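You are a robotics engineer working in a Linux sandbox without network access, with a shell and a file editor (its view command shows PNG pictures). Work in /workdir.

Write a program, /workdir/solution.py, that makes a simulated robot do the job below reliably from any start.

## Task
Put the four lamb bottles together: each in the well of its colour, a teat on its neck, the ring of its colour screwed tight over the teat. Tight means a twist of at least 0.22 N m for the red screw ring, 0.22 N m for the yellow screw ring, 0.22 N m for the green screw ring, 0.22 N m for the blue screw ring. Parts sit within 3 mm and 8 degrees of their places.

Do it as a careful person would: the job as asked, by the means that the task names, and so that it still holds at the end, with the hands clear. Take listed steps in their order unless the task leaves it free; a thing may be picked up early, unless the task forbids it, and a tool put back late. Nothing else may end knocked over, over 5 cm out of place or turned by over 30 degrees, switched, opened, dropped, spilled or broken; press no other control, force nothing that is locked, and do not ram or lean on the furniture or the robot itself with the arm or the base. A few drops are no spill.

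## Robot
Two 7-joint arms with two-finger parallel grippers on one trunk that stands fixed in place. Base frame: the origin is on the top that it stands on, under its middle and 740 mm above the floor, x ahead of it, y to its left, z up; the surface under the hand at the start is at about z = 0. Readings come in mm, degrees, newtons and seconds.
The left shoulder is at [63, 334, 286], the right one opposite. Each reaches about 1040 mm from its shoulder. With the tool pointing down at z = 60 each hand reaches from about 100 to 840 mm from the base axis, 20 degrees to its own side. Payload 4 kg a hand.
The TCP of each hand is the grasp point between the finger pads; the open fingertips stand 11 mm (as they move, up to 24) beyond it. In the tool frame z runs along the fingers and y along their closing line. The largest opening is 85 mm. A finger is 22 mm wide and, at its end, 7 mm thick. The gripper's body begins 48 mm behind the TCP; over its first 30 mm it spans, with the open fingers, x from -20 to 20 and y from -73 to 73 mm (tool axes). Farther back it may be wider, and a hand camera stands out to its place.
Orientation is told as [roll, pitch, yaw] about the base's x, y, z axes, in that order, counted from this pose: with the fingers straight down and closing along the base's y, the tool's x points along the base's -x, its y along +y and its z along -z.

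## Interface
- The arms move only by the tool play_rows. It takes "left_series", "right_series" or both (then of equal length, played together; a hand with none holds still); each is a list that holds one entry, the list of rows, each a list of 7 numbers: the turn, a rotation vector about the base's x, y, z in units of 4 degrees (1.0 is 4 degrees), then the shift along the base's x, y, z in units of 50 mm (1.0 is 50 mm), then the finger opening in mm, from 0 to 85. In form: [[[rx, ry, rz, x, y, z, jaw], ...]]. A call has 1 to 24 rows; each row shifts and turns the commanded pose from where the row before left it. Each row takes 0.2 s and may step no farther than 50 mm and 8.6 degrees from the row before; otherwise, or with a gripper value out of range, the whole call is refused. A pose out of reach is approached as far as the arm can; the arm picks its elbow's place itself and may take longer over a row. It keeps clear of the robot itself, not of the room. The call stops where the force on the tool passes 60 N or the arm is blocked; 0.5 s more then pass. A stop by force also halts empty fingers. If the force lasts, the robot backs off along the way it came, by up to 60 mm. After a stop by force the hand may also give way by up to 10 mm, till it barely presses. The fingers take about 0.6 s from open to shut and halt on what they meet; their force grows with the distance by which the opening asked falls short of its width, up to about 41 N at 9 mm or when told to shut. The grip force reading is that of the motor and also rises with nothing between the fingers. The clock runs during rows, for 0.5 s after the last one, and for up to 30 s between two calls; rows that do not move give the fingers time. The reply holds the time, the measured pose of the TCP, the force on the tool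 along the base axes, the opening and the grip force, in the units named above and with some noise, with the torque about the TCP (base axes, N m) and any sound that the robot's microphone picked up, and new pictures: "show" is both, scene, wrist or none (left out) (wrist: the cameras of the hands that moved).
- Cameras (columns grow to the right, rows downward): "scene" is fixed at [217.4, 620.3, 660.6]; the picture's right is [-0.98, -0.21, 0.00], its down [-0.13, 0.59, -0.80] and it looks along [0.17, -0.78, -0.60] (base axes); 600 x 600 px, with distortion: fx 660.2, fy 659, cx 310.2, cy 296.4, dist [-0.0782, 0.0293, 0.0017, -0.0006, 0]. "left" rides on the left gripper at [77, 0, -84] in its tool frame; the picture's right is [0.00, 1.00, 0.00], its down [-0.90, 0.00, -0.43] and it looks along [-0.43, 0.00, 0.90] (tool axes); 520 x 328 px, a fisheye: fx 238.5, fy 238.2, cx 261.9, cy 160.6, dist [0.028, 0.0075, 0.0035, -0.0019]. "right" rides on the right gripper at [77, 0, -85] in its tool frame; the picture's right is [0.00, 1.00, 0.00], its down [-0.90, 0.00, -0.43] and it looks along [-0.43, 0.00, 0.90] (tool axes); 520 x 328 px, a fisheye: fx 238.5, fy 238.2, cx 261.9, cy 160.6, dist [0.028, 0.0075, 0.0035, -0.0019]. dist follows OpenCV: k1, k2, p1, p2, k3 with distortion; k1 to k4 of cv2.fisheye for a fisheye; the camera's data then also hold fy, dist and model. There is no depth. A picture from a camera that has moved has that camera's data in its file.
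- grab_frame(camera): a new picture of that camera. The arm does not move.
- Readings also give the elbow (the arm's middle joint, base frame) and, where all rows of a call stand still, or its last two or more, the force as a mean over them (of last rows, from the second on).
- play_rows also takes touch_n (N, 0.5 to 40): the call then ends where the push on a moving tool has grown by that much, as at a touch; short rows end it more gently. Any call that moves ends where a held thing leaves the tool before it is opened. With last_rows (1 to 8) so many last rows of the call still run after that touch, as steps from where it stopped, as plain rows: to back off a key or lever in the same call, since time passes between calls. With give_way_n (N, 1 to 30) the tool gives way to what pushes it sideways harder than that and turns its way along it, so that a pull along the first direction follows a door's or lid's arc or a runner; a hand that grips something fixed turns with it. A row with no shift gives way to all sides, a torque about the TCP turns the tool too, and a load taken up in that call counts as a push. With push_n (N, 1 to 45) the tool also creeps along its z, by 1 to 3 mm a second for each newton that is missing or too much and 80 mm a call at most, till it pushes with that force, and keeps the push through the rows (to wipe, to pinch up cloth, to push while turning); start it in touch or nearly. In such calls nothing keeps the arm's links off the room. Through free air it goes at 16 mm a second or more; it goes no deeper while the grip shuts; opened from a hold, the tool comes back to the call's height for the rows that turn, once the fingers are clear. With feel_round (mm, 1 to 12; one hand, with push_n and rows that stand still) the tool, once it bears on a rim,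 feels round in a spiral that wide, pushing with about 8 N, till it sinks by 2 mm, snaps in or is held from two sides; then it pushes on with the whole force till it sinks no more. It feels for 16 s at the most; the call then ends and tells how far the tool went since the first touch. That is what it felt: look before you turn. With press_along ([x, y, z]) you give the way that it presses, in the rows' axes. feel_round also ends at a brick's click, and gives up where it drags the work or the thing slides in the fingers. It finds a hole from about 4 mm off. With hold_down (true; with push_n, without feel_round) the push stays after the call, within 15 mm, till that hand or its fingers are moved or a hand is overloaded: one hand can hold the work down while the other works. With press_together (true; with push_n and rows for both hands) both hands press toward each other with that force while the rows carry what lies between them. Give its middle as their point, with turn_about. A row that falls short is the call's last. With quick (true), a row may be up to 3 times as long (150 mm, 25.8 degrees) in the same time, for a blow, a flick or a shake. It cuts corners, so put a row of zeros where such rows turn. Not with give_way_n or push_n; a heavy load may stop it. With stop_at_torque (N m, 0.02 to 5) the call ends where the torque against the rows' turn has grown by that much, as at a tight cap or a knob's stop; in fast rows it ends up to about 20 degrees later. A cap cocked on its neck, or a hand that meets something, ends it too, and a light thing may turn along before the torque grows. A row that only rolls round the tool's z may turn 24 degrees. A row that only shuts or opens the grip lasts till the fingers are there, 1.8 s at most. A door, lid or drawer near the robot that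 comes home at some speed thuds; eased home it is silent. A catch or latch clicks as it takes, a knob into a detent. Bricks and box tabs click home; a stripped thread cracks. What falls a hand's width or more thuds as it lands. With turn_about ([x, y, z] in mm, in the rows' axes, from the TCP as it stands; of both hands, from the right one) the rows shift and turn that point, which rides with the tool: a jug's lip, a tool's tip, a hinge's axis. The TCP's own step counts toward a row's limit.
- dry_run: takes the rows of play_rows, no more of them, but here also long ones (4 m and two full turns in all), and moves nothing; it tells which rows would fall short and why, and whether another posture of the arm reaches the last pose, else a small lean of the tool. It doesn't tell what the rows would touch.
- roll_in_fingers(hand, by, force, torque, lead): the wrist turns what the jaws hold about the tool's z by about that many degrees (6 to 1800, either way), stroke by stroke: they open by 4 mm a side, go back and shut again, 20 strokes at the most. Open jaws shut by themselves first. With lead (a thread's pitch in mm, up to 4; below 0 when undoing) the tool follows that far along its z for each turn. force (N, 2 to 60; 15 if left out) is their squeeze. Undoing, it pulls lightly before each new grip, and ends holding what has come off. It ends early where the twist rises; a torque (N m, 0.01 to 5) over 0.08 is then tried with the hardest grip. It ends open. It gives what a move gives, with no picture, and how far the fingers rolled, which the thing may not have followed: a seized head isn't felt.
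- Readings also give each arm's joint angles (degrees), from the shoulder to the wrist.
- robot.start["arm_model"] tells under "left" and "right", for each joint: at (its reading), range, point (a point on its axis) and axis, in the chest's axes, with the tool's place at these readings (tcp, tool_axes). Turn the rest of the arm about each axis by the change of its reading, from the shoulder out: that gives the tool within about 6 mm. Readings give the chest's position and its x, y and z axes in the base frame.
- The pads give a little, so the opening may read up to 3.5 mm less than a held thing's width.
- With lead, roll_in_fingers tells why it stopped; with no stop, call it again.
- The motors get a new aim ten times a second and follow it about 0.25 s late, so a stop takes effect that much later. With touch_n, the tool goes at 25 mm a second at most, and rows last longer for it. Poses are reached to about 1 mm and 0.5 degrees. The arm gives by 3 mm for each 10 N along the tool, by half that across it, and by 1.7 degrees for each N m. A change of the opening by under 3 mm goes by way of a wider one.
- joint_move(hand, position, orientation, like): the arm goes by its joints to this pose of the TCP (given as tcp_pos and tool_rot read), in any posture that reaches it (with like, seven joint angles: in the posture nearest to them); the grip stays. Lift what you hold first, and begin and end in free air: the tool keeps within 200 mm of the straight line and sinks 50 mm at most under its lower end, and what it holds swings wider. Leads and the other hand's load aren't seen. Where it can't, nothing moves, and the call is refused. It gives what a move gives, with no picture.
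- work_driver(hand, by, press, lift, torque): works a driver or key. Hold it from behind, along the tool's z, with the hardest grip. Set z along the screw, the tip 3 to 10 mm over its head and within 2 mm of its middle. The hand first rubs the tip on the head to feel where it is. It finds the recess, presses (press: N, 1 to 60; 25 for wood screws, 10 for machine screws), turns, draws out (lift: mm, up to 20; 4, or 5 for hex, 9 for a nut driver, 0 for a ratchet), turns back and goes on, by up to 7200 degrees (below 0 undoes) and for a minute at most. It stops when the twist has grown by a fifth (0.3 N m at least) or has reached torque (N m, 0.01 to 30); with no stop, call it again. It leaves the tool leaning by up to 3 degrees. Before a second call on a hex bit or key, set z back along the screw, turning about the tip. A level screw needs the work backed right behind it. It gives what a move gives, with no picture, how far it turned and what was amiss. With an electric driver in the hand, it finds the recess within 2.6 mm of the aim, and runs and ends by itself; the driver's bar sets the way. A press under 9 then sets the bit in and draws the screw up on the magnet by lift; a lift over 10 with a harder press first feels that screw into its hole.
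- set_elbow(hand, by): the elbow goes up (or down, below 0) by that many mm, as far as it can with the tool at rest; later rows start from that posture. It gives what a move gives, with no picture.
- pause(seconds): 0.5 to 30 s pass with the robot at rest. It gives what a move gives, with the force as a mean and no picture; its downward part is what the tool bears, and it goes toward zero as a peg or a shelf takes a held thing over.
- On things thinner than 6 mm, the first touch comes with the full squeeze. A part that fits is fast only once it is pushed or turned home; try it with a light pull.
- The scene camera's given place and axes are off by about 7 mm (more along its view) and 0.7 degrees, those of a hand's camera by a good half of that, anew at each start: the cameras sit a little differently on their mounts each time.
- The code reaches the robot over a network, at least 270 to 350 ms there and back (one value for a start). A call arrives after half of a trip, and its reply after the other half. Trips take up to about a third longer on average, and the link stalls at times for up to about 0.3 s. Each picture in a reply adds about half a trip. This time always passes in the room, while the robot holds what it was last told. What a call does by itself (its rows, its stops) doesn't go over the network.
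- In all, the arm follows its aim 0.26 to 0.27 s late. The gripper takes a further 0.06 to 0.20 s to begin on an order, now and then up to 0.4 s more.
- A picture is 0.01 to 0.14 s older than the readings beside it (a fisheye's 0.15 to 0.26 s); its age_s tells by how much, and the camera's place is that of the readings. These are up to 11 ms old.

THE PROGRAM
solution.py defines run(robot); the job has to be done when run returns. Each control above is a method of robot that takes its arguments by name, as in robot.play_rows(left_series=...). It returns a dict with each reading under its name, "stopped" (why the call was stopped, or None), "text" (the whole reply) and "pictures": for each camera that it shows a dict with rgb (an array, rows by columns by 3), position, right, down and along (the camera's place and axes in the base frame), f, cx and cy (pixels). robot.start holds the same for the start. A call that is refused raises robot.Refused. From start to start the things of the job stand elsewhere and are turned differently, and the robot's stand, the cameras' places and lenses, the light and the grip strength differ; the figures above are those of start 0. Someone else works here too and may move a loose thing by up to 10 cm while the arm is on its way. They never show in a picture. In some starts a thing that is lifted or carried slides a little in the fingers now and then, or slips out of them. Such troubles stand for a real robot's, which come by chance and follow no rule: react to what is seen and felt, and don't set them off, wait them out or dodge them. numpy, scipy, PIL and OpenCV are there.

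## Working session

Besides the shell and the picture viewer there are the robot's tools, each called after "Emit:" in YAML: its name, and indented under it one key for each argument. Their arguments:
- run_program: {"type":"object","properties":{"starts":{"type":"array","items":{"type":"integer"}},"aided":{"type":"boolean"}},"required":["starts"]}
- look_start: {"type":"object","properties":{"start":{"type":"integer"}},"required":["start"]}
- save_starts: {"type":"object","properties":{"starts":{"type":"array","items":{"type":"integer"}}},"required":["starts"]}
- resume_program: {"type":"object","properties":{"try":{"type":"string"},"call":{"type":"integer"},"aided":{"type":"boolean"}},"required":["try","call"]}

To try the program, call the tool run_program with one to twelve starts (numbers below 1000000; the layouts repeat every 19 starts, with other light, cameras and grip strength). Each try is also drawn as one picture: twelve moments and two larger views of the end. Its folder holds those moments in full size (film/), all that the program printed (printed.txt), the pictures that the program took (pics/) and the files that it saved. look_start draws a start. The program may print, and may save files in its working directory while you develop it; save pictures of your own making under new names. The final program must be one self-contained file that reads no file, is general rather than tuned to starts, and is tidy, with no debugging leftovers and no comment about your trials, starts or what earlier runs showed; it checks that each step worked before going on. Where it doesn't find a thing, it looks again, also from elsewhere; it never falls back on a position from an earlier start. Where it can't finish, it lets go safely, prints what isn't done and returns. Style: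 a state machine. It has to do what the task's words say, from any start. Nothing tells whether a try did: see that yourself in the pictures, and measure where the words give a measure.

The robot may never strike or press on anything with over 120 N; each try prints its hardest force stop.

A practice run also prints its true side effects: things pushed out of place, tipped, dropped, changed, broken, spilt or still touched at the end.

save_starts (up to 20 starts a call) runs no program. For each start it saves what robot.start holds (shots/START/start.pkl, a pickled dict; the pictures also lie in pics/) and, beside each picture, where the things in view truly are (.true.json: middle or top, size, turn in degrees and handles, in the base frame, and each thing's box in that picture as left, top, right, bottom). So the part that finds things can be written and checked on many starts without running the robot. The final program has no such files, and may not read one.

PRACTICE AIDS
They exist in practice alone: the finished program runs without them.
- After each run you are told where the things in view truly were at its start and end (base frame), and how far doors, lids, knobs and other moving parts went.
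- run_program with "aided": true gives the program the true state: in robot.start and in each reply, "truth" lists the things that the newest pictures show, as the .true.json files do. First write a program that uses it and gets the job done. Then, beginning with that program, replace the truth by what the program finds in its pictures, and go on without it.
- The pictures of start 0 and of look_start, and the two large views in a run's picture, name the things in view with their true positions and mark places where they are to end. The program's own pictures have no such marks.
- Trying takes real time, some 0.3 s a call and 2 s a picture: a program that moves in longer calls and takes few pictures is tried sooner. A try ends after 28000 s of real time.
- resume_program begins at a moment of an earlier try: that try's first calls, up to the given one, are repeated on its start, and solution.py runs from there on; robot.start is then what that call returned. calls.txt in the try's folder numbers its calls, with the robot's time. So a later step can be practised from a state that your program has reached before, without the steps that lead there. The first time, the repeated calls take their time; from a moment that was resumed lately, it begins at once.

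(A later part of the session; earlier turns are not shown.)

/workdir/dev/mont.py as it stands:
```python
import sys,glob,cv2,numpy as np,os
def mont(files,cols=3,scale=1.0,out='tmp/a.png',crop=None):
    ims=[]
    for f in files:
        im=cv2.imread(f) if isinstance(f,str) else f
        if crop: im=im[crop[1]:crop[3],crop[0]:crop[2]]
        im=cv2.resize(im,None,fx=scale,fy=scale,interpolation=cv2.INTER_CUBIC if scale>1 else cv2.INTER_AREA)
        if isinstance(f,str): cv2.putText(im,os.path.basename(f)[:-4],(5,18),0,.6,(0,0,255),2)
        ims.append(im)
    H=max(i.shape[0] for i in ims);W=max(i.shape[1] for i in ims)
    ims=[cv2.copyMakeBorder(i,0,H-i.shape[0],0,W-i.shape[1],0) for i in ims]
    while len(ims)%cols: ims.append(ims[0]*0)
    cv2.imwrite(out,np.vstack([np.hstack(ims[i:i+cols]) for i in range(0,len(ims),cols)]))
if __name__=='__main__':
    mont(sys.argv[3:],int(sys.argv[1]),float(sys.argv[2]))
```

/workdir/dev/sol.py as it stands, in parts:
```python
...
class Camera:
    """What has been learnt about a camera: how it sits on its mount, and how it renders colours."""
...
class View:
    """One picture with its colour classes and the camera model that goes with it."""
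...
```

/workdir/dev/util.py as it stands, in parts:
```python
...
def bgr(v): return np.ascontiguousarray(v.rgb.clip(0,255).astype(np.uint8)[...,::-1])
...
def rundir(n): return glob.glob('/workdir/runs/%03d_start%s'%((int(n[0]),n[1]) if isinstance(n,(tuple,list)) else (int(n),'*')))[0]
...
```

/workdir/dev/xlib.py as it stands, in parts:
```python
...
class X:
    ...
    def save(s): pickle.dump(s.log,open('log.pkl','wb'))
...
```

Emit:
run_program:
  starts: [50,51,52,53,54,55,56,57,58,59,60,61]

```text
start 50: the program ran to its end; ended at 851 s after 347 calls; force stops 0; side effects: none; picture: runs/024_start50/film.png
truly, at the start (base frame, mm): red bottle middle [69.0, -195.0, 64.0], turned -16.0 degrees; rubber teat middle [68.0, -640.0, 27.0], turned 43.0 degrees; yellow bottle middle [368.0, -179.0, 64.0], turned 155.0 degrees; rubber teat middle [252.0, -578.0, 27.0], turned -101.0 degrees; green bottle middle [205.0, -81.0, 64.0], turned 28.0 degrees; rubber teat middle [185.0, -586.0, 27.0], turned 166.0 degrees; blue bottle middle [361.0, -22.0, 64.0], turned 48.0 degrees; rubber teat middle [395.0, -607.0, 27.0], turned -64.0 degrees; red screw ring middle [354.0, -450.0, 9.0], turned 117.0 degrees; yellow screw ring middle [376.0, -281.0, 9.0], turned 109.0 degrees; green screw ring middle [350.0, -370.0, 9.0], turned 11.0 degrees; blue screw ring middle [308.0, -694.0, 9.0], turned 114.0 degrees; bottle leaflet middle [547.0, -367.0, 133.0], turned -95.0 degrees; scrap tray middle [320.0, 160.0, 15.0], turned -90.0 degrees
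truly, at the end (base frame, mm): red bottle middle [215.0, -223.0, 74.0], turned -3.0 degrees; rubber teat middle [214.0, -311.0, 159.0], turned -142.0 degrees; yellow bottle middle [215.0, -311.0, 74.0], turned 87.0 degrees; rubber teat middle [215.0, -399.0, 159.0], turned -48.0 degrees; green bottle middle [215.0, -399.0, 74.0], turned -4.0 degrees; rubber teat middle [214.0, -223.0, 159.0], turned 177.0 degrees; blue bottle middle [215.0, -487.0, 74.0], turned 177.0 degrees; rubber teat middle [216.0, -487.0, 159.0], turned -38.0 degrees; red screw ring middle [215.0, -223.0, 134.0], turned -166.0 degrees; yellow screw ring middle [215.0, -311.0, 134.0], turned 79.0 degrees; green screw ring middle [215.0, -399.0, 134.0], turned -33.0 degrees; blue screw ring middle [215.0, -487.0, 134.0], turned 86.0 degrees; steel screen middle [320.0, 595.0, 62.0], turned -90.0 degrees; blue filter bell middle [330.0, 715.0, 74.0], turned -90.0 degrees
Done at the red well, with a twist of 0.40 N m.
Done at the yellow well, with a twist of 0.42 N m.
Done at the green well, with a twist of 0.34 N m.
Done at the blue well, with a twist of 0.30 N m.

start 51: the program ran to its end; ended at 777 s after 338 calls; force stops 0; side effects: none; picture: runs/024_start51/film.png
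truly, at the start (base frame, mm): red bottle middle [304.0, 231.0, 64.0], turned 84.0 degrees; rubber teat middle [127.0, -238.0, 27.0], turned -78.0 degrees; yellow bottle middle [414.0, 16.0, 64.0], turned 45.0 degrees; rubber teat middle [394.0, -415.0, 27.0], turned -154.0 degrees; green bottle middle [283.0, 331.0, 64.0], turned 135.0 degrees; rubber teat middle [164.0, -15.0, 27.0], turned 179.0 degrees; blue bottle middle [105.0, 186.0, 64.0], turned -104.0 degrees; rubber teat middle [141.0, -185.0, 27.0], turned 179.0 degrees; red screw ring middle [395.0, -477.0, 9.0], turned 162.0 degrees; yellow screw ring middle [385.0, -175.0, 9.0], turned 138.0 degrees; green screw ring middle [213.0, -393.0, 9.0], turned -158.0 degrees; blue screw ring middle [343.0, -269.0, 9.0], turned 32.0 degrees; bottle leaflet middle [582.0, -139.0, 133.0], turned -92.0 degrees
truly, at the end (base frame, mm): red bottle middle [265.0, 77.0, 74.0], turned 87.0 degrees; rubber teat middle [265.0, 76.0, 159.0], turned -52.0 degrees; yellow bottle middle [265.0, -11.0, 74.0], turned 86.0 degrees; rubber teat middle [265.0, -187.0, 159.0], turned -144.0 degrees; green bottle middle [265.0, -99.0, 74.0], turned 86.0 degrees; rubber teat middle [265.0, -99.0, 159.0], turned 127.0 degrees; blue bottle middle [265.0, -187.0, 74.0], turned 176.0 degrees; rubber teat middle [265.0, -11.0, 159.0], turned 176.0 degrees; red screw ring middle [265.0, 77.0, 134.0], turned 165.0 degrees; yellow screw ring middle [265.0, -11.0, 134.0], turned 122.0 degrees; green screw ring middle [265.0, -99.0, 134.0], turned -179.0 degrees; blue screw ring middle [265.0, -187.0, 134.0], turned 31.0 degrees; new cartridge middle [265.0, 575.0, 40.0], turned -90.0 degrees; clogged cartridge middle [400.0, 595.0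, 40.0], turned -90.0 degrees; scrap tray middle [370.0, 460.0, 15.0], turned -90.0 degrees
Done at the red well, with a twist of 0.31 N m.
Done at the yellow well, with a twist of 0.35 N m.
Done at the green well, with a twist of 0.34 N m.
Done at the blue well, with a twist of 0.46 N m.

start 52: the program ran to its end; ended at 821 s after 362 calls; force stops 0; side effects: none; picture: runs/024_start52/film.png
truly, at the start (base frame, mm): red bottle middle [764.0, 503.0, 64.0], turned 154.0 degrees; rubber teat middle [206.0, 249.0, 27.0], turned -180.0 degrees; yellow bottle middle [535.0, 586.0, 64.0], turned 41.0 degrees; rubber teat middle [279.0, 445.0, 27.0], turned 20.0 degrees; green bottle middle [727.0, 588.0, 64.0], turned 92.0 degrees; rubber teat middle [387.0, 72.0, 27.0], turned 161.0 degrees; blue bottle middle [617.0, 790.0, 64.0], turned -157.0 degrees; rubber teat middle [564.0, 318.0, 27.0], turned -156.0 degrees; red screw ring middle [408.0, 188.0, 9.0], turned 27.0 degrees; yellow screw ring middle [406.0, -23.0, 9.0], turned 37.0 degrees; green screw ring middle [235.0, 135.0, 9.0], turned 87.0 degrees; blue screw ring middle [471.0, 238.0, 9.0], turned -44.0 degrees; bottle leaflet middle [671.0, 154.0, 133.0], turned -135.0 degrees
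truly, at the end (base frame, mm): red bottle middle [560.0, 468.0, 74.0], turned 132.0 degrees; rubber teat middle [561.0, 467.0, 159.0], turned 164.0 degrees; yellow bottle middle [498.0, 406.0, 74.0], turned 42.0 degrees; rubber teat middle [435.0, 344.0, 159.0], turned -45.0 degrees; green bottle middle [436.0, 344.0, 74.0], turned 132.0 degrees; rubber teat middle [374.0, 282.0, 159.0], turned -149.0 degrees; blue bottle middle [374.0, 281.0, 74.0], turned -137.0 degrees; rubber teat middle [498.0, 406.0, 159.0], turned -139.0 degrees; red screw ring middle [560.0, 468.0, 134.0], turned 14.0 degrees; yellow screw ring middle [498.0, 406.0, 134.0], turned 97.0 degrees; green screw ring middle [436.0, 344.0, 134.0], turned 65.0 degrees; blue screw ring middle [374.0, 281.0, 134.0], turned -40.0 degrees
Setback: the rubber teat has slipped out of the fingers.
Setback: the green ring is not properly between the fingers.
Done at the red well, with a twist of 0.47 N m.
Done at the yellow well, with a twist of 0.56 N m.
Done at the green well, with a twist of 0.33 N m.
Done at the blue well, with a twist of 0.30 N m.

start 53: the program ran to its end; ended at 756 s after 333 calls; force stops 0; side effects: none; picture: runs/024_start53/film.png
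truly, at the start (base frame, mm): red bottle middle [391.0, -218.0, 64.0], turned 74.0 degrees; rubber teat middle [159.0, -312.0, 27.0], turned -27.0 degrees; yellow bottle middle [144.0, -16.0, 64.0], turned -158.0 degrees; rubber teat middle [273.0, -511.0, 27.0], turned 7.0 degrees; green bottle middle [386.0, -95.0, 64.0], turned 15.0 degrees; rubber teat middle [175.0, -492.0, 27.0], turned 116.0 degrees; blue bottle middle [245.0, 231.0, 64.0], turned 17.0 degrees; rubber teat middle [459.0, -423.0, 27.0], turned 136.0 degrees; red screw ring middle [408.0, -300.0, 9.0], turned 28.0 degrees; yellow screw ring middle [145.0, -139.0, 9.0], turned 78.0 degrees; green screw ring middle [304.0, -426.0, 9.0], turned -12.0 degrees; blue screw ring middle [178.0, -212.0, 9.0], turned -122.0 degrees; bottle leaflet middle [616.0, -225.0, 133.0], turned -84.0 degrees
truly, at the end (base frame, mm): red bottle middle [265.0, -23.0, 74.0], turned 177.0 degrees; rubber teat middle [265.0, -23.0, 159.0], turned -62.0 degrees; yellow bottle middle [265.0, -111.0, 74.0], turned 177.0 degrees; rubber teat middle [266.0, -287.0, 159.0], turned 18.0 degrees; green bottle middle [265.0, -199.0, 74.0], turned -4.0 degrees; rubber teat middle [266.0, -111.0, 159.0], turned 111.0 degrees; blue bottle middle [265.0, -287.0, 74.0], turned -93.0 degrees; rubber teat middle [266.0, -199.0, 159.0], turned 178.0 degrees; red screw ring middle [265.0, -23.0, 134.0], turned 92.0 degrees; yellow screw ring middle [265.0, -111.0, 134.0], turned 77.0 degrees; green screw ring middle [265.0, -199.0, 134.0], turned 32.0 degrees; blue screw ring middle [265.0, -287.0, 134.0], turned -166.0 degrees; new cartridge middle [265.0, 475.0, 40.0], turned -90.0 degrees; clogged cartridge middle [400.0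, 495.0, 40.0], turned -90.0 degrees; red end cap middle [255.0, 790.0, 11.0], turned -90.0 degrees; steel screen middle [370.0, 795.0, 62.0], turned -90.0 degrees
Setback: the yellow ring is not where it was seen.
Setback: the yellow ring is not where it was seen.
Done at the red well, with a twist of 0.33 N m.
Done at the yellow well, with a twist of 0.35 N m.
Done at the green well, with a twist of 0.41 N m.
Done at the blue well, with a twist of 0.39 N m.

start 54: the program ran to its end; ended at 773 s after 344 calls; force stops 0; side effects: none; picture: runs/024_start54/film.png
truly, at the start (base frame, mm): red bottle middle [620.0, -282.0, 64.0], turned 145.0 degrees; rubber teat middle [99.0, -212.0, 27.0], turned 12.0 degrees; yellow bottle middle [391.0, -388.0, 64.0], turned 29.0 degrees; rubber teat middle [456.0, -129.0, 27.0], turned 112.0 degrees; green bottle middle [497.0, -559.0, 64.0], turned 0.0 degrees; rubber teat middle [391.0, -18.0, 27.0], turned -86.0 degrees; blue bottle middle [713.0, -512.0, 64.0], turned 110.0 degrees; rubber teat middle [279.0, -142.0, 27.0], turned 98.0 degrees; red screw ring middle [137.0, -269.0, 9.0], turned 67.0 degrees; yellow screw ring middle [204.0, -180.0, 9.0], turned -48.0 degrees; green screw ring middle [195.0, 28.0, 9.0], turned 40.0 degrees; blue screw ring middle [290.0, -322.0, 9.0], turned 17.0 degrees; bottle leaflet middle [260.0, -587.0, 133.0], turned 139.0 degrees
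truly, at the end (base frame, mm): red bottle middle [539.0, -419.0, 74.0], turned 132.0 degrees; rubber teat middle [538.0, -419.0, 159.0], turned 23.0 degrees; yellow bottle middle [477.0, -356.0, 74.0], turned 41.0 degrees; rubber teat middle [414.0, -293.0, 159.0], turned 104.0 degrees; green bottle middle [415.0, -294.0, 74.0], turned -49.0 degrees; rubber teat middle [352.0, -232.0, 159.0], turned -137.0 degrees; blue bottle middle [352.0, -232.0, 74.0], turned 131.0 degrees; rubber teat middle [477.0, -356.0, 159.0], turned 38.0 degrees; red screw ring middle [539.0, -419.0, 134.0], turned -74.0 degrees; yellow screw ring middle [477.0, -356.0, 134.0], turned -1.0 degrees; green screw ring middle [415.0, -294.0, 134.0], turned -97.0 degrees; blue screw ring middle [352.0, -232.0, 134.0], turned 12.0 degrees; bottle leaflet middle [260.0, -587.0, 133.0], turned 139.0 degrees
Done at the red well, with a twist of 0.50 N m.
Done at the yellow well, with a twist of 0.35 N m.
Done at the green well, with a twist of 0.37 N m.
Done at the blue well, with a twist of 0.76 N m.

start 55: the program ran to its end; ended at 810 s after 329 calls; force stops 0; side effects: none; picture: runs/024_start55/film.png
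truly, at the start (base frame, mm): red bottle middle [385.0, -133.0, 64.0], turned 22.0 degrees; rubber teat middle [295.0, -930.0, 27.0], turned 12.0 degrees; yellow bottle middle [165.0, -207.0, 64.0], turned 104.0 degrees; rubber teat middle [56.0, -639.0, 27.0], turned 165.0 degrees; green bottle middle [232.0, -119.0, 64.0], turned 10.0 degrees; rubber teat middle [386.0, -484.0, 27.0], turned 157.0 degrees; blue bottle middle [348.0, -270.0, 64.0], turned 72.0 degrees; rubber teat middle [329.0, -498.0, 27.0], turned 74.0 degrees; red screw ring middle [327.0, -726.0, 9.0], turned -29.0 degrees; yellow screw ring middle [338.0, -398.0, 9.0], turned 113.0 degrees; green screw ring middle [95.0, -500.0, 9.0], turned -46.0 degrees; blue screw ring middle [32.0, -803.0, 9.0], turned 67.0 degrees; bottle leaflet middle [539.0, -408.0, 133.0], turned -91.0 degrees; scrap tray middle [320.0, 60.0, 15.0], turned -90.0 degrees; clogged cartridge middle [350.0, 195.0, 40.0], turned -90.0 degrees
truly, at the end (base frame, mm): red bottle middle [215.0, -323.0, 74.0], turned -3.0 degrees; rubber teat middle [214.0, -322.0, 159.0], turned 51.0 degrees; yellow bottle middle [215.0, -411.0, 74.0], turned 86.0 degrees; rubber teat middle [215.0, -412.0, 159.0], turned 177.0 degrees; green bottle middle [215.0, -499.0, 74.0], turned -3.0 degrees; rubber teat middle [215.0, -498.0, 159.0], turned 109.0 degrees; blue bottle middle [215.0, -587.0, 74.0], turned -4.0 degrees; rubber teat middle [215.0, -587.0, 159.0], turned 24.0 degrees; red screw ring middle [215.0, -323.0, 134.0], turned -15.0 degrees; yellow screw ring middle [215.0, -411.0, 134.0], turned 56.0 degrees; green screw ring middle [215.0, -499.0, 134.0], turned -46.0 degrees; blue screw ring middle [215.0, -587.0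, 134.0], turned 111.0 degrees; blue filter bell middle [330.0, 615.0, 74.0], turned -90.0 degrees; steel screen middle [320.0, 495.0, 62.0], turned -90.0 degrees; red end cap middle [205.0, 490.0, 11.0], turned -90.0 degrees
Done at the red well, with a twist of 0.41 N m.
Done at the yellow well, with a twist of 0.36 N m.
Done at the green well, with a twist of 0.56 N m.
Done at the blue well, with a twist of 0.40 N m.

start 56: the program ran to its end; ended at 797 s after 351 calls; force stops 0; side effects: none; picture: runs/024_start56/film.png
truly, at the start (base frame, mm): red bottle middle [375.0, -33.0, 64.0], turned -54.0 degrees; rubber teat middle [428.0, -500.0, 27.0], turned -86.0 degrees; yellow bottle middle [135.0, 5.0, 64.0], turned 11.0 degrees; rubber teat middle [192.0, -540.0, 27.0], turned 25.0 degrees; green bottle middle [437.0, 162.0, 64.0], turned 136.0 degrees; rubber teat middle [163.0, -231.0, 27.0], turned -164.0 degrees; blue bottle middle [128.0, 153.0, 64.0], turned -69.0 degrees; rubber teat middle [374.0, -150.0, 27.0], turned 172.0 degrees; red screw ring middle [387.0, -555.0, 9.0], turned 96.0 degrees; yellow screw ring middle [316.0, -492.0, 9.0], turned -59.0 degrees; green screw ring middle [372.0, -263.0, 9.0], turned 172.0 degrees; blue screw ring middle [178.0, -444.0, 9.0], turned -93.0 degrees; bottle leaflet middle [605.0, -213.0, 133.0], turned -88.0 degrees
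truly, at the end (base frame, mm): red bottle middle [265.0, -73.0, 74.0], turned -93.0 degrees; rubber teat middle [264.0, -249.0, 159.0], turned -71.0 degrees; yellow bottle middle [265.0, -161.0, 74.0], turned -94.0 degrees; rubber teat middle [265.0, -336.0, 159.0], turned 35.0 degrees; green bottle middle [265.0, -249.0, 74.0], turned 86.0 degrees; rubber teat middle [264.0, -73.0, 159.0], turned -135.0 degrees; blue bottle middle [265.0, -337.0, 74.0], turned 176.0 degrees; rubber teat middle [264.0, -161.0, 159.0], turned -162.0 degrees; red screw ring middle [265.0, -73.0, 134.0], turned 95.0 degrees; yellow screw ring middle [265.0, -161.0, 134.0], turned 62.0 degrees; green screw ring middle [265.0, -249.0, 134.0], turned 144.0 degrees; blue screw ring middle [265.0, -337.0, 134.0], turned -105.0 degrees; new cartridge middle [265.0, 425.0, 40.0], turned -90.0 degrees; red end cap middle [255.0, 740.0, 11.0], turned -90.0 degrees; steel screen middle [370.0, 745.0, 62.0], turned -90.0 degrees; clogged cartridge middle [400.0, 445.0, 40.0], turned -90.0 degrees
Done at the red well, with a twist of 0.50 N m.
Done at the yellow well, with a twist of 0.36 N m.
Done at the green well, with a twist of 0.43 N m.
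Done at the blue well, with a twist of 0.31 N m.

start 57: the program ran to its end; ended at 1244 s after 543 calls; force stops 0; side effects: none; picture: runs/024_start57/film.png
truly, at the start (base frame, mm): red bottle middle [413.0, -45.0, 64.0], turned -77.0 degrees; rubber teat middle [413.0, -133.0, 27.0], turned 61.0 degrees; yellow bottle middle [133.0, 25.0, 64.0], turned -98.0 degrees; rubber teat middle [433.0, -385.0, 27.0], turned -82.0 degrees; green bottle middle [326.0, 213.0, 64.0], turned -129.0 degrees; rubber teat middle [244.0, -410.0, 27.0], turned 179.0 degrees; blue bottle middle [412.0, 54.0, 64.0], turned -79.0 degrees; rubber teat middle [142.0, -326.0, 27.0], turned 175.0 degrees; red screw ring middle [351.0, -307.0, 9.0], turned -141.0 degrees; yellow screw ring middle [365.0, -402.0, 9.0], turned 108.0 degrees; green screw ring middle [167.0, -404.0, 9.0], turned -136.0 degrees; blue screw ring middle [61.0, -128.0, 9.0], turned -151.0 degrees; bottle leaflet middle [602.0, -126.0, 133.0], turned -99.0 degrees
truly, at the end (base frame, mm): yellow screw ring middle [265.0, -11.0, 134.0], turned 110.0 degrees; clogged cartridge middle [400.0, 595.0, 40.0], turned -90.0 degrees; scrap tray middle [370.0, 460.0, 15.0], turned -90.0 degrees
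Setback: the rubber teat is not where it was seen.
Setback: the right hand fell short: stopped (right hand): the held thing left the tool; the commanded pose is now the measured one.
Setback: the yellow ring needs another grip.
Setback: joint_move was refused: it found no way there; nothing moved.
Setback: the yellow ring needs another grip.
Setback: joint_move was refused: it found no way there; nothing moved.
Setback: the yellow ring needs another grip.
Setback: joint_move was refused: it found no way there; nothing moved.
Setback: the yellow ring needs another grip.
Setback: joint_move was refused: it found no way there; nothing moved.
Setback: the yellow ring needs another grip.
Setback: joint_move was refused: it found no way there; nothing moved.
Setback: the yellow ring needs another grip.
Setback: the left hand fell short: stopped (left hand): the held thing left the tool; the commanded pose is now the measured one.
Setback: the yellow ring needs another grip.
Setback: the yellow ring is not where it was seen.
Setback: the yellow ring is not where it was seen.
Setback: the yellow ring needs another grip.
Setback: the yellow ring is not where it was seen.
Setback: the right hand fell short: stopped in row 3 (right hand): the held thing left the tool; the commanded pose is now the measured one.
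Setback: the yellow ring is not where it was seen.
Setback: the yellow ring is not where it was seen.
Setback: the yellow ring needs another grip.
Setback: the yellow ring needs another grip.
Done at the red well, with a twist of 0.36 N m.
Done at the yellow well, with a twist of 0.33 N m.
Done at the green well, with a twist of 0.31 N m.
Done at the blue well, with a twist of 0.35 N m.

start 58: the program ran to its end; ended at 759 s after 332 calls; force stops 0; side effects: none; picture: runs/024_start58/film.png
truly, at the start (base frame, mm): red bottle middle [381.0, 44.0, 64.0], turned 85.0 degrees; rubber teat middle [104.0, -65.0, 27.0], turned -141.0 degrees; yellow bottle middle [122.0, 46.0, 64.0], turned -113.0 degrees; rubber teat middle [202.0, -304.0, 27.0], turned 57.0 degrees; green bottle middle [344.0, 177.0, 64.0], turned 6.0 degrees; rubber teat middle [415.0, -438.0, 27.0], turned 76.0 degrees; blue bottle middle [262.0, 203.0, 64.0], turned -20.0 degrees; rubber teat middle [378.0, -285.0, 27.0], turned 42.0 degrees; red screw ring middle [127.0, -459.0, 9.0], turned 0.0 degrees; yellow screw ring middle [426.0, -69.0, 9.0], turned 95.0 degrees; green screw ring middle [129.0, -181.0, 9.0], turned 39.0 degrees; blue screw ring middle [254.0, -376.0, 9.0], turned -120.0 degrees; bottle leaflet middle [571.0, 10.0, 133.0], turned -92.0 degrees; scrap tray middle [370.0, 410.0, 15.0], turned -90.0 degrees
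truly, at the end (base frame, mm): red bottle middle [265.0, 27.0, 74.0], turned 87.0 degrees; rubber teat middle [265.0, -61.0, 159.0], turned 172.0 degrees; yellow bottle middle [265.0, -61.0, 74.0], turned -93.0 degrees; rubber teat middle [265.0, 28.0, 159.0], turned 23.0 degrees; green bottle middle [265.0, -149.0, 74.0], turned -4.0 degrees; rubber teat middle [265.0, -149.0, 159.0], turned 87.0 degrees; blue bottle middle [265.0, -237.0, 74.0], turned -93.0 degrees; rubber teat middle [265.0, -237.0, 159.0], turned 43.0 degrees; red screw ring middle [265.0, 27.0, 134.0], turned -42.0 degrees; yellow screw ring middle [265.0, -61.0, 134.0], turned 49.0 degrees; green screw ring middle [265.0, -149.0, 134.0], turned 57.0 degrees; blue screw ring middle [265.0, -237.0, 134.0], turned -152.0 degrees; new cartridge middle [265.0, 525.0, 40.0], turned -90.0 degrees; clogged cartridge middle [400.0, 545.0, 40.0], turned -90.0 degrees
Done at the red well, with a twist of 0.34 N m.
Done at the yellow well, with a twist of 0.41 N m.
Done at the green well, with a twist of 0.59 N m.
Done at the blue well, with a twist of 0.48 N m.

start 59: the program ran to its end; ended at 755 s after 334 calls; force stops 0; side effects: none; picture: runs/024_start59/film.png
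truly, at the start (base frame, mm): red bottle middle [224.0, -37.0, 64.0], turned -31.0 degrees; rubber teat middle [430.0, -476.0, 27.0], turned 1.0 degrees; yellow bottle middle [381.0, 29.0, 64.0], turned -134.0 degrees; rubber teat middle [341.0, -510.0, 27.0], turned -154.0 degrees; green bottle middle [438.0, -96.0, 64.0], turned 15.0 degrees; rubber teat middle [95.0, -455.0, 27.0], turned 148.0 degrees; blue bottle middle [232.0, 52.0, 64.0], turned 38.0 degrees; rubber teat middle [395.0, -292.0, 27.0], turned 161.0 degrees; red screw ring middle [86.0, -610.0, 9.0], turned 90.0 degrees; yellow screw ring middle [235.0, -628.0, 9.0], turned 36.0 degrees; green screw ring middle [369.0, -631.0, 9.0], turned -111.0 degrees; blue screw ring middle [96.0, -746.0, 9.0], turned -152.0 degrees; bottle leaflet middle [611.0, -331.0, 133.0], turned -86.0 degrees; scrap tray middle [370.0, 210.0, 15.0], turned -90.0 degrees
truly, at the end (base frame, mm): red bottle middle [265.0, -173.0, 74.0], turned -4.0 degrees; rubber teat middle [265.0, -437.0, 159.0], turned 12.0 degrees; yellow bottle middle [265.0, -260.0, 74.0], turned 178.0 degrees; rubber teat middle [265.0, -349.0, 159.0], turned -111.0 degrees; green bottle middle [265.0, -349.0, 74.0], turned -3.0 degrees; rubber teat middle [265.0, -260.0, 159.0], turned 125.0 degrees; blue bottle middle [265.0, -437.0, 74.0], turned -4.0 degrees; rubber teat middle [265.0, -173.0, 159.0], turned 160.0 degrees; red screw ring middle [265.0, -173.0, 134.0], turned -46.0 degrees; yellow screw ring middle [265.0, -260.0, 134.0], turned 158.0 degrees; green screw ring middle [265.0, -349.0, 134.0], turned -96.0 degrees; blue screw ring middle [265.0, -437.0, 134.0], turned -60.0 degrees; red end cap middle [255.0, 640.0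, 11.0], turned -90.0 degrees; steel screen middle [370.0, 645.0, 62.0], turned -90.0 degrees; blue filter bell middle [380.0, 765.0, 74.0], turned -90.0 degrees
Done at the red well, with a twist of 0.50 N m.
Done at the yellow well, with a twist of 0.44 N m.
Done at the green well, with a twist of 0.44 N m.
Done at the blue well, with a twist of 0.36 N m.

start 60: the program ran to its end; ended at 746 s after 343 calls; force stops 0; side effects: none; picture: runs/024_start60/film.png
truly, at the start (base frame, mm): red bottle middle [235.0, 210.0, 64.0], turned 7.0 degrees; rubber teat middle [408.0, -196.0, 27.0], turned -132.0 degrees; yellow bottle middle [392.0, -46.0, 64.0], turned 177.0 degrees; rubber teat middle [428.0, -309.0, 27.0], turned 33.0 degrees; green bottle middle [384.0, 62.0, 64.0], turned 31.0 degrees; rubber teat middle [129.0, -49.0, 27.0], turned 21.0 degrees; blue bottle middle [131.0, 25.0, 64.0], turned 158.0 degrees; rubber teat middle [174.0, -262.0, 27.0], turned -115.0 degrees; red screw ring middle [415.0, -485.0, 9.0], turned 15.0 degrees; yellow screw ring middle [514.0, -391.0, 9.0], turned -116.0 degrees; green screw ring middle [315.0, -365.0, 9.0], turned -93.0 degrees; blue screw ring middle [329.0, -448.0, 9.0], turned 7.0 degrees; bottle leaflet middle [611.0, -90.0, 133.0], turned -99.0 degrees
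truly, at the end (base frame, mm): red bottle middle [265.0, 27.0, 74.0], turned -4.0 degrees; rubber teat middle [265.0, -149.0, 159.0], turned -134.0 degrees; yellow bottle middle [265.0, -61.0, 74.0], turned 177.0 degrees; rubber teat middle [265.0, -236.0, 159.0], turned 74.0 degrees; green bottle middle [265.0, -149.0, 74.0], turned -3.0 degrees; rubber teat middle [265.0, -62.0, 159.0], turned -27.0 degrees; blue bottle middle [265.0, -237.0, 74.0], turned 87.0 degrees; rubber teat middle [265.0, 26.0, 159.0], turned -134.0 degrees; red screw ring middle [265.0, 27.0, 134.0], turned 164.0 degrees; yellow screw ring middle [265.0, -61.0, 134.0], turned -7.0 degrees; green screw ring middle [265.0, -149.0, 134.0], turned -90.0 degrees; blue screw ring middle [265.0, -237.0, 134.0], turned 50.0 degrees; new cartridge middle [265.0, 525.0, 40.0], turned -90.0 degrees; clogged cartridge middle [400.0, 545.0, 40.0], turned -90.0 degrees
Done at the red well, with a twist of 0.58 N m.
Done at the yellow well, with a twist of 0.37 N m.
Done at the green well, with a twist of 0.31 N m.
Done at the blue well, with a twist of 0.38 N m.

start 61: the program ran to its end; ended at 750 s after 326 calls; force stops 0; side effects: none; picture: runs/024_start61/film.png
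truly, at the start (base frame, mm): red bottle middle [139.0, 73.0, 64.0], turned -101.0 degrees; rubber teat middle [410.0, -141.0, 27.0], turned 150.0 degrees; yellow bottle middle [327.0, 210.0, 64.0], turned -136.0 degrees; rubber teat middle [291.0, -332.0, 27.0], turned -73.0 degrees; green bottle middle [519.0, 217.0, 64.0], turned 94.0 degrees; rubber teat middle [107.0, -37.0, 27.0], turned -158.0 degrees; blue bottle middle [439.0, 58.0, 64.0], turned 131.0 degrees; rubber teat middle [126.0, -426.0, 27.0], turned -76.0 degrees; red screw ring middle [255.0, -506.0, 9.0], turned 80.0 degrees; yellow screw ring middle [355.0, -45.0, 9.0], turned -99.0 degrees; green screw ring middle [381.0, -362.0, 9.0], turned -159.0 degrees; blue screw ring middle [410.0, -279.0, 9.0], turned -156.0 degrees; bottle leaflet middle [579.0, -208.0, 133.0], turned -88.0 degrees; scrap tray middle [370.0, 410.0, 15.0], turned -90.0 degrees
truly, at the end (base frame, mm): red bottle middle [265.0, 27.0, 74.0], turned -93.0 degrees; rubber teat middle [265.0, -148.0, 159.0], turned 149.0 degrees; yellow bottle middle [265.0, -61.0, 74.0], turned 178.0 degrees; rubber teat middle [265.0, -238.0, 159.0], turned -63.0 degrees; green bottle middle [265.0, -149.0, 74.0], turned 86.0 degrees; rubber teat middle [265.0, 28.0, 159.0], turned -163.0 degrees; blue bottle middle [265.0, -237.0, 74.0], turned 87.0 degrees; rubber teat middle [265.0, -60.0, 159.0], turned -95.0 degrees; red screw ring middle [265.0, 27.0, 134.0], turned 81.0 degrees; yellow screw ring middle [265.0, -61.0, 134.0], turned -85.0 degrees; green screw ring middle [265.0, -149.0, 134.0], turned -157.0 degrees; blue screw ring middle [265.0, -237.0, 134.0], turned -170.0 degrees; new cartridge middle [265.0, 525.0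, 40.0], turned -90.0 degrees; clogged cartridge middle [400.0, 545.0, 40.0], turned -90.0 degrees
Done at the red well, with a twist of 0.40 N m.
Done at the yellow well, with a twist of 0.43 N m.
Done at the green well, with a twist of 0.38 N m.
Done at the blue well, with a twist of 0.43 N m.
```

```bash
cd /workdir && ls runs/024_start57/pics | grep png | tail -6; head -3 runs/024_start57/calls.txt | cut -c1-300; grep -n -i "refus" runs/024_start57/calls.txt | cut -c1-300
```

```text
554_right.png
557_right.png
559_right.png
562_right.png
568_right.png
599_right.png
1 0.9 s play_rows
2 2.4 s play_rows
3 2.9 s grab_frame
```

View /workdir/runs/024_start57/film.png

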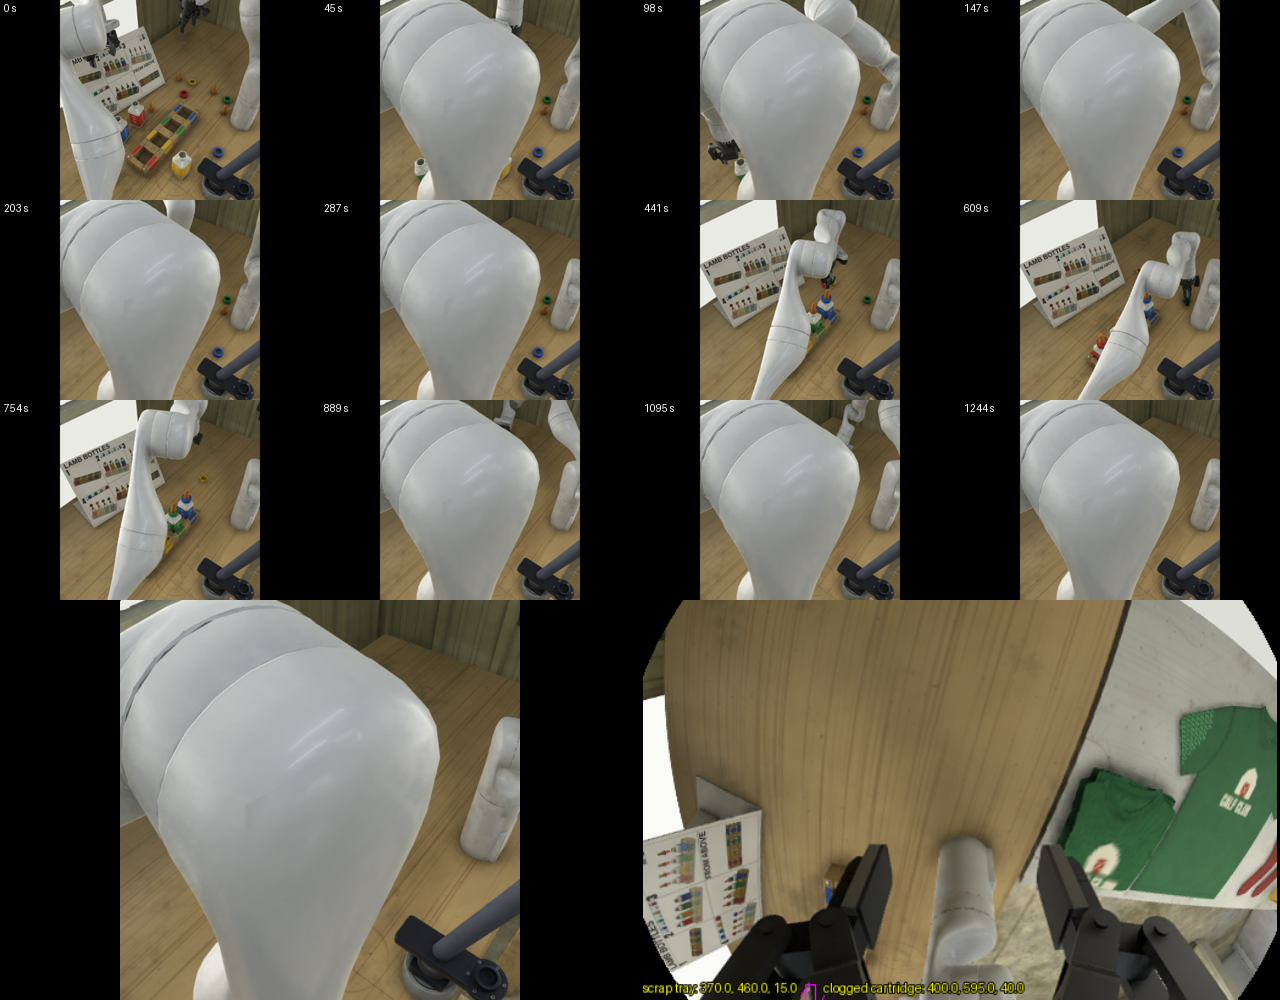

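```bash
cd /workdir && python3 -c "
from PIL import Image
a=Image.open('runs/024_start57/pics/599_right.png'); a.resize((1300,820),Image.LANCZOS).save('tmp/a.png')"; cat runs/024_start57/pics/599_right.json | head -c 700; echo; cat dev/util.py; ls runs/024_start57/pics | grep png | tr '\n' ' ' | sed 's/.png//g; s/_right/r/g; s/_left/l/g'
```

```text
{"position": [334.5, -41.4, 302.1], "right": [-0.4242, -0.9056, 0.0024], "down": [-0.8176, 0.3841, 0.429], "along": [-0.3894, 0.18, -0.9033], "f": 238.5, "cx": 261.9, "cy": 160.6, "fy": 238.2, "dist": [0.028, 0.0075, 0.0035, -0.0019], "model": "fisheye", "age_s": 0.203}
import sys,pickle,json,glob,time; sys.path.insert(0,'/workdir/dev')
from sol import *
from scipy.optimize import least_squares
from mont import mont
np.set_printoptions(precision=2,suppress=True,linewidth=200)
PAL=np.array([[90,60,90],[0,0,255],[0,255,255],[0,200,0],[255,60,0],[0,128,255],[70,100,120],[230,230,230],[0,0,0]],np.uint8)
def bgr(v): return np.ascontiguousarray(v.rgb.clip(0,255).astype(np.uint8)[...,::-1])
def loadpics(run):
    log=pickle.load(open(f'runs/{run}/log.pkl','rb')); out=[]; last=None
    for n,k,r in log:
        if 'left_tcp_pos' in r: last=r
        for c,p in r['pictures'].items():
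            p=dict(p); p['cam']=c; p['read']=last; p['truth']=r.get('truth'); out.append(p)
    return out
def shot(s):
    d=pickle.load(open(f'shots/{s}/start.pkl','rb')); th={}
    for c in ['scene','left','right']:
        for t in json.load(open(f'shots/{s}/pics/000_{c}.true.json'))['things']: th[(t['name'],tuple(t['centre']))]=t
    return d,list(th.values())
def overlay(v,kind,colour,pose,size=300,text=''):
    d=Drawing(v,kind,colour,pose); pts,found,e,n,off=d.matched_outline(2.5); px=e-off[:,None]*n
    c=(d.pixels.min(0)+d.pixels.max(0))/2; w=np.ptp(d.pixels,axis=0).max()/2+10; s=size/(2*w)
    M=np.array([[s,0,-s*(c[0]-w)],[0,s,-s*(c[1]-w)]]); im=cv2.warpAffine(bgr(v),M,(size,size),flags=cv2.INTER_CUBIC)
    im=((im/255.)**.75*255).astype(np.uint8)
    for a,b,f in zip(px,e,found):
        A=tuple(np.rint((a-c+w)*s).astype(int).tolist());B=tuple(np.rint((b-c+w)*s).astype(int).tolist())
        if f: cv2.line(im,A,B,(255,0,255),1)
        cv2.circle(im,A,1,(255,255,0) if f else (0,0,0),-1)
    cv2.putText(im,text,(2,12),0,.42,(255,255,255),1)
    return im
def rundir(n): return glob.glob('/workdir/runs/%03d_start%s'%((int(n[0]),n[1]) if isinstance(n,(tuple,list)) else (int(n),'*')))[0]
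def loadlog(n):
    log=pickle.load(open(rundir(n)+'/log.pkl','rb'))
    for _,_,r in log:
        if isinstance(r,dict):
            for p in r['pictures'].values():
                if isinstance(p['rgb'],bytes): p['rgb']=cv2.imdecode(np.frombuffer(p['rgb'],np.uint8),1)
    return log
class End(Exception): pass
class Replay:
    class Refused(Exception): pass
    def __init__(s,n,upto=None): s.log=loadlog(n); s.start=s.log[0][2]; s.i=0; s.upto=upto or len(s.log)-1
    def __getattr__(s,name):
        def f(**k):
            if s.i>=s.upto or s.log[s.i+1][0]!=name: raise End((s.i,name))
            s.i+=1; r=s.log[s.i][2]
            if isinstance(r,str): raise s.Refused(r)
            return r
        return f
def replay(n,upto=None):
    j=Job(Replay(n,upto))
    try: j.run()
    except End as e: print('replay ended',e)
    return j
import re,ast
CN={v:k for k,v in COLOUR_NAMES.items()}; KN={k.name:k for k in KINDS}
def tool_of(r,h):
    T=shift(*r[h+'_tcp_pos']); T[:3,:3]=Rotation.from_euler('xyz',r[h+'_tool_rot'],degrees=True).as_matrix(); return T@turn(y=180)
class Try:
    """pictures of a logged try with state, calibrated view, readings, truth"""
    def __init__(s,run,start):
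        s.log=loadlog((run,start)); s.lines=open(rundir((run,start))+'/trace.txt').read().splitlines(); s.state={}; st=None
        s.cams={h:Camera(h) for h in ('left','right','scene')}; s.leaflets=[]
        for l in s.lines:
            if l.startswith('STATE'): st=l.split()[1]
            m=re.match(r'   (\d+) ',l)
            if m: s.state[int(m[1])]=st
            if l.startswith('  rack'):
                v=list(map(float,re.findall(r'-?\d+\.?\d*(?:e-?\d+)?',l))); s.rack=flat_pose(*v[:3]); s.cams['left'].error=np.array(v[3:9]); s.cams['right'].error=np.array(v[9:15])
                s.leaflets=[flat_pose(*v[i:i+3]) for i in range(15,len(v),3)]
    def readings(s,i):
        while not(isinstance(s.log[i][2],dict) and 'left_tcp_pos' in s.log[i][2]): i-=1
        return s.log[i][2]
    def view(s,i):
        (c,p),=s.log[i][2]['pictures'].items(); v=View(p,s.cams[c]); v.hand=c; v.truth=s.log[i][2].get('truth',[])
        if c!='scene': v.tool=tool_of(s.readings(i),c); v.opening=s.readings(i)[c+'_opening']
        return v
    def pics(s,*states): return [i for i,(n,k,r) in enumerate(s.log) if n=='grab_frame' and (not states or s.state[i] in states)]
    def workplace(s):
        W=Workplace(); W.rack=s.rack; W.leaflets=s.leaflets; return W
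def true_parts(truth):
    out=[]
    for t in truth:
        n=t['name'].split()
        if n[-1] in KN:
            k=KN[n[-1]]; p=Part(k,CN.get(n[0],ORANGE),shift(*t['centre'])@turn(z=t['yaw'])@turn(y=t.get('tilt',0))@shift(z=-k.height/2)); p.t=t; out.append(p)
    return out
S11=[1,2,3,5,6,7,9,10,11,12,13,17]
000l 000r 000_scene 003_scene 004l 005r 009l 012l 015l 021r 024r 027r 031r 035r 037r 040r 047r 050r 054r 056r 059r 065r 069r 072r 075r 077r 083r 087r 091r 093r 096r 102r 107r 110r 112r 115r 120r 124r 127r 131r 133r 135r 141r 145r 148r 150r 152r 158r 165l 168l 171l 174l 179l 184l 187l 189l 193l 198l 235l 238l 241l 243l 246l 251l 288l 294r 297r 299r 305r 307r 310r 312r 317l 321l 323l 326l 331l 365l 367l 371l 373l 378l 382l 385l 388l 391l 397l 400l 403l 404l 407l 409l 411l 421r 423r 426r 431r 433r 437r 441r 443r 446r 449r 451r 455r 462r 464r 467r 471r 474r 477r 480r 486r 488r 491r 496r 499r 503r 507r 509r 512r 515r 518r 521r 528r 530r 533r 537r 539r 542r 549r 551r 554r 557r 559r 562r 568r 599r 
```

View /workdir/tmp/a.png

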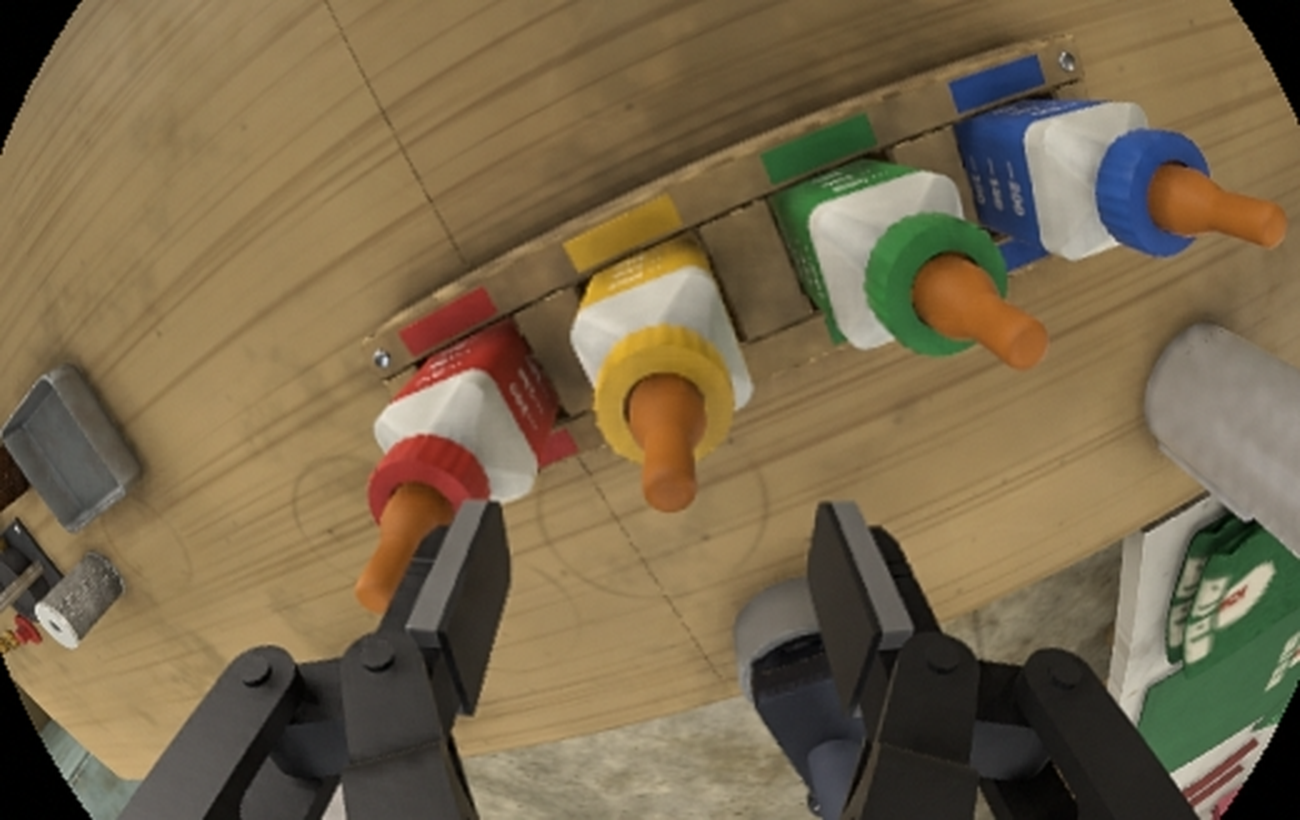

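```bash
cd /workdir && cat dev/mont.py; cat > dev/pv.py <<'P'
from util import *
from PIL import Image
def views_of(run,start):
    cams={h:Camera(h) for h in ('left','right','scene')}; out={}
    for f in sorted(glob.glob(rundir((run,start))+'/pics/*.png')):
        n,c=f.split('/')[-1][:-4].split('_'); 
        if c=='scene' or n=='000': continue
        p=json.load(open(f[:-4]+'.json')); p['rgb']=np.array(Image.open(f).convert('RGB')); out[int(n)]=View(p,cams[c]); out[int(n)].hand=c; out[int(n)].gains=cams[c].gains.copy()
    return out
if __name__=='__main__':
    V=views_of(int(sys.argv[1]),sys.argv[2]); ims=[]
    for i in map(int,sys.argv[3:]):
        im=bgr(V[i]); cv2.putText(im,str(i),(40,20),0,.6,(255,255,255),2); ims.append(im)
    while len(ims)%3: ims.append(ims[0]*0)
    cv2.imwrite('tmp/a.png',np.vstack([np.hstack(ims[i:i+3]) for i in range(0,len(ims),3)]))
P
python3 dev/pv.py 24 57 431 433 441 443 446 449 451 455 462 464 467 471 474 477 480; ls runs/024_start53/pics | grep png | tr '\n' ' ' | sed 's/.png//g; s/_right/r/g; s/_left/l/g'
```

```text
import sys,glob,cv2,numpy as np,os
def mont(files,cols=3,scale=1.0,out='tmp/a.png',crop=None):
    ims=[]
    for f in files:
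        im=cv2.imread(f) if isinstance(f,str) else f
        if crop: im=im[crop[1]:crop[3],crop[0]:crop[2]]
        im=cv2.resize(im,None,fx=scale,fy=scale,interpolation=cv2.INTER_CUBIC if scale>1 else cv2.INTER_AREA)
        if isinstance(f,str): cv2.putText(im,os.path.basename(f)[:-4],(5,18),0,.6,(0,0,255),2)
        ims.append(im)
    H=max(i.shape[0] for i in ims);W=max(i.shape[1] for i in ims)
    ims=[cv2.copyMakeBorder(i,0,H-i.shape[0],0,W-i.shape[1],0) for i in ims]
    while len(ims)%cols: ims.append(ims[0]*0)
    cv2.imwrite(out,np.vstack([np.hstack(ims[i:i+cols]) for i in range(0,len(ims),cols)]))
if __name__=='__main__':
    mont(sys.argv[3:],int(sys.argv[1]),float(sys.argv[2]))
000l 000r 000_scene 002_scene 003l 004r 008l 011l 014l 020r 023r 026r 030r 034r 036r 039r 046r 048r 053r 055r 058r 064r 068r 072r 074r 076r 083r 086r 089r 092r 094r 100r 105r 108r 111r 113r 119r 122r 126r 128r 130r 136r 140r 143r 145r 147r 153r 160l 164l 166l 169l 175l 179l 182l 187l 190l 192l 194l 200l 231l 235l 238l 240l 243l 248l 279l 283l 286l 288l 291l 296l 331l 336r 339r 341r 344r 350r 381r 
```

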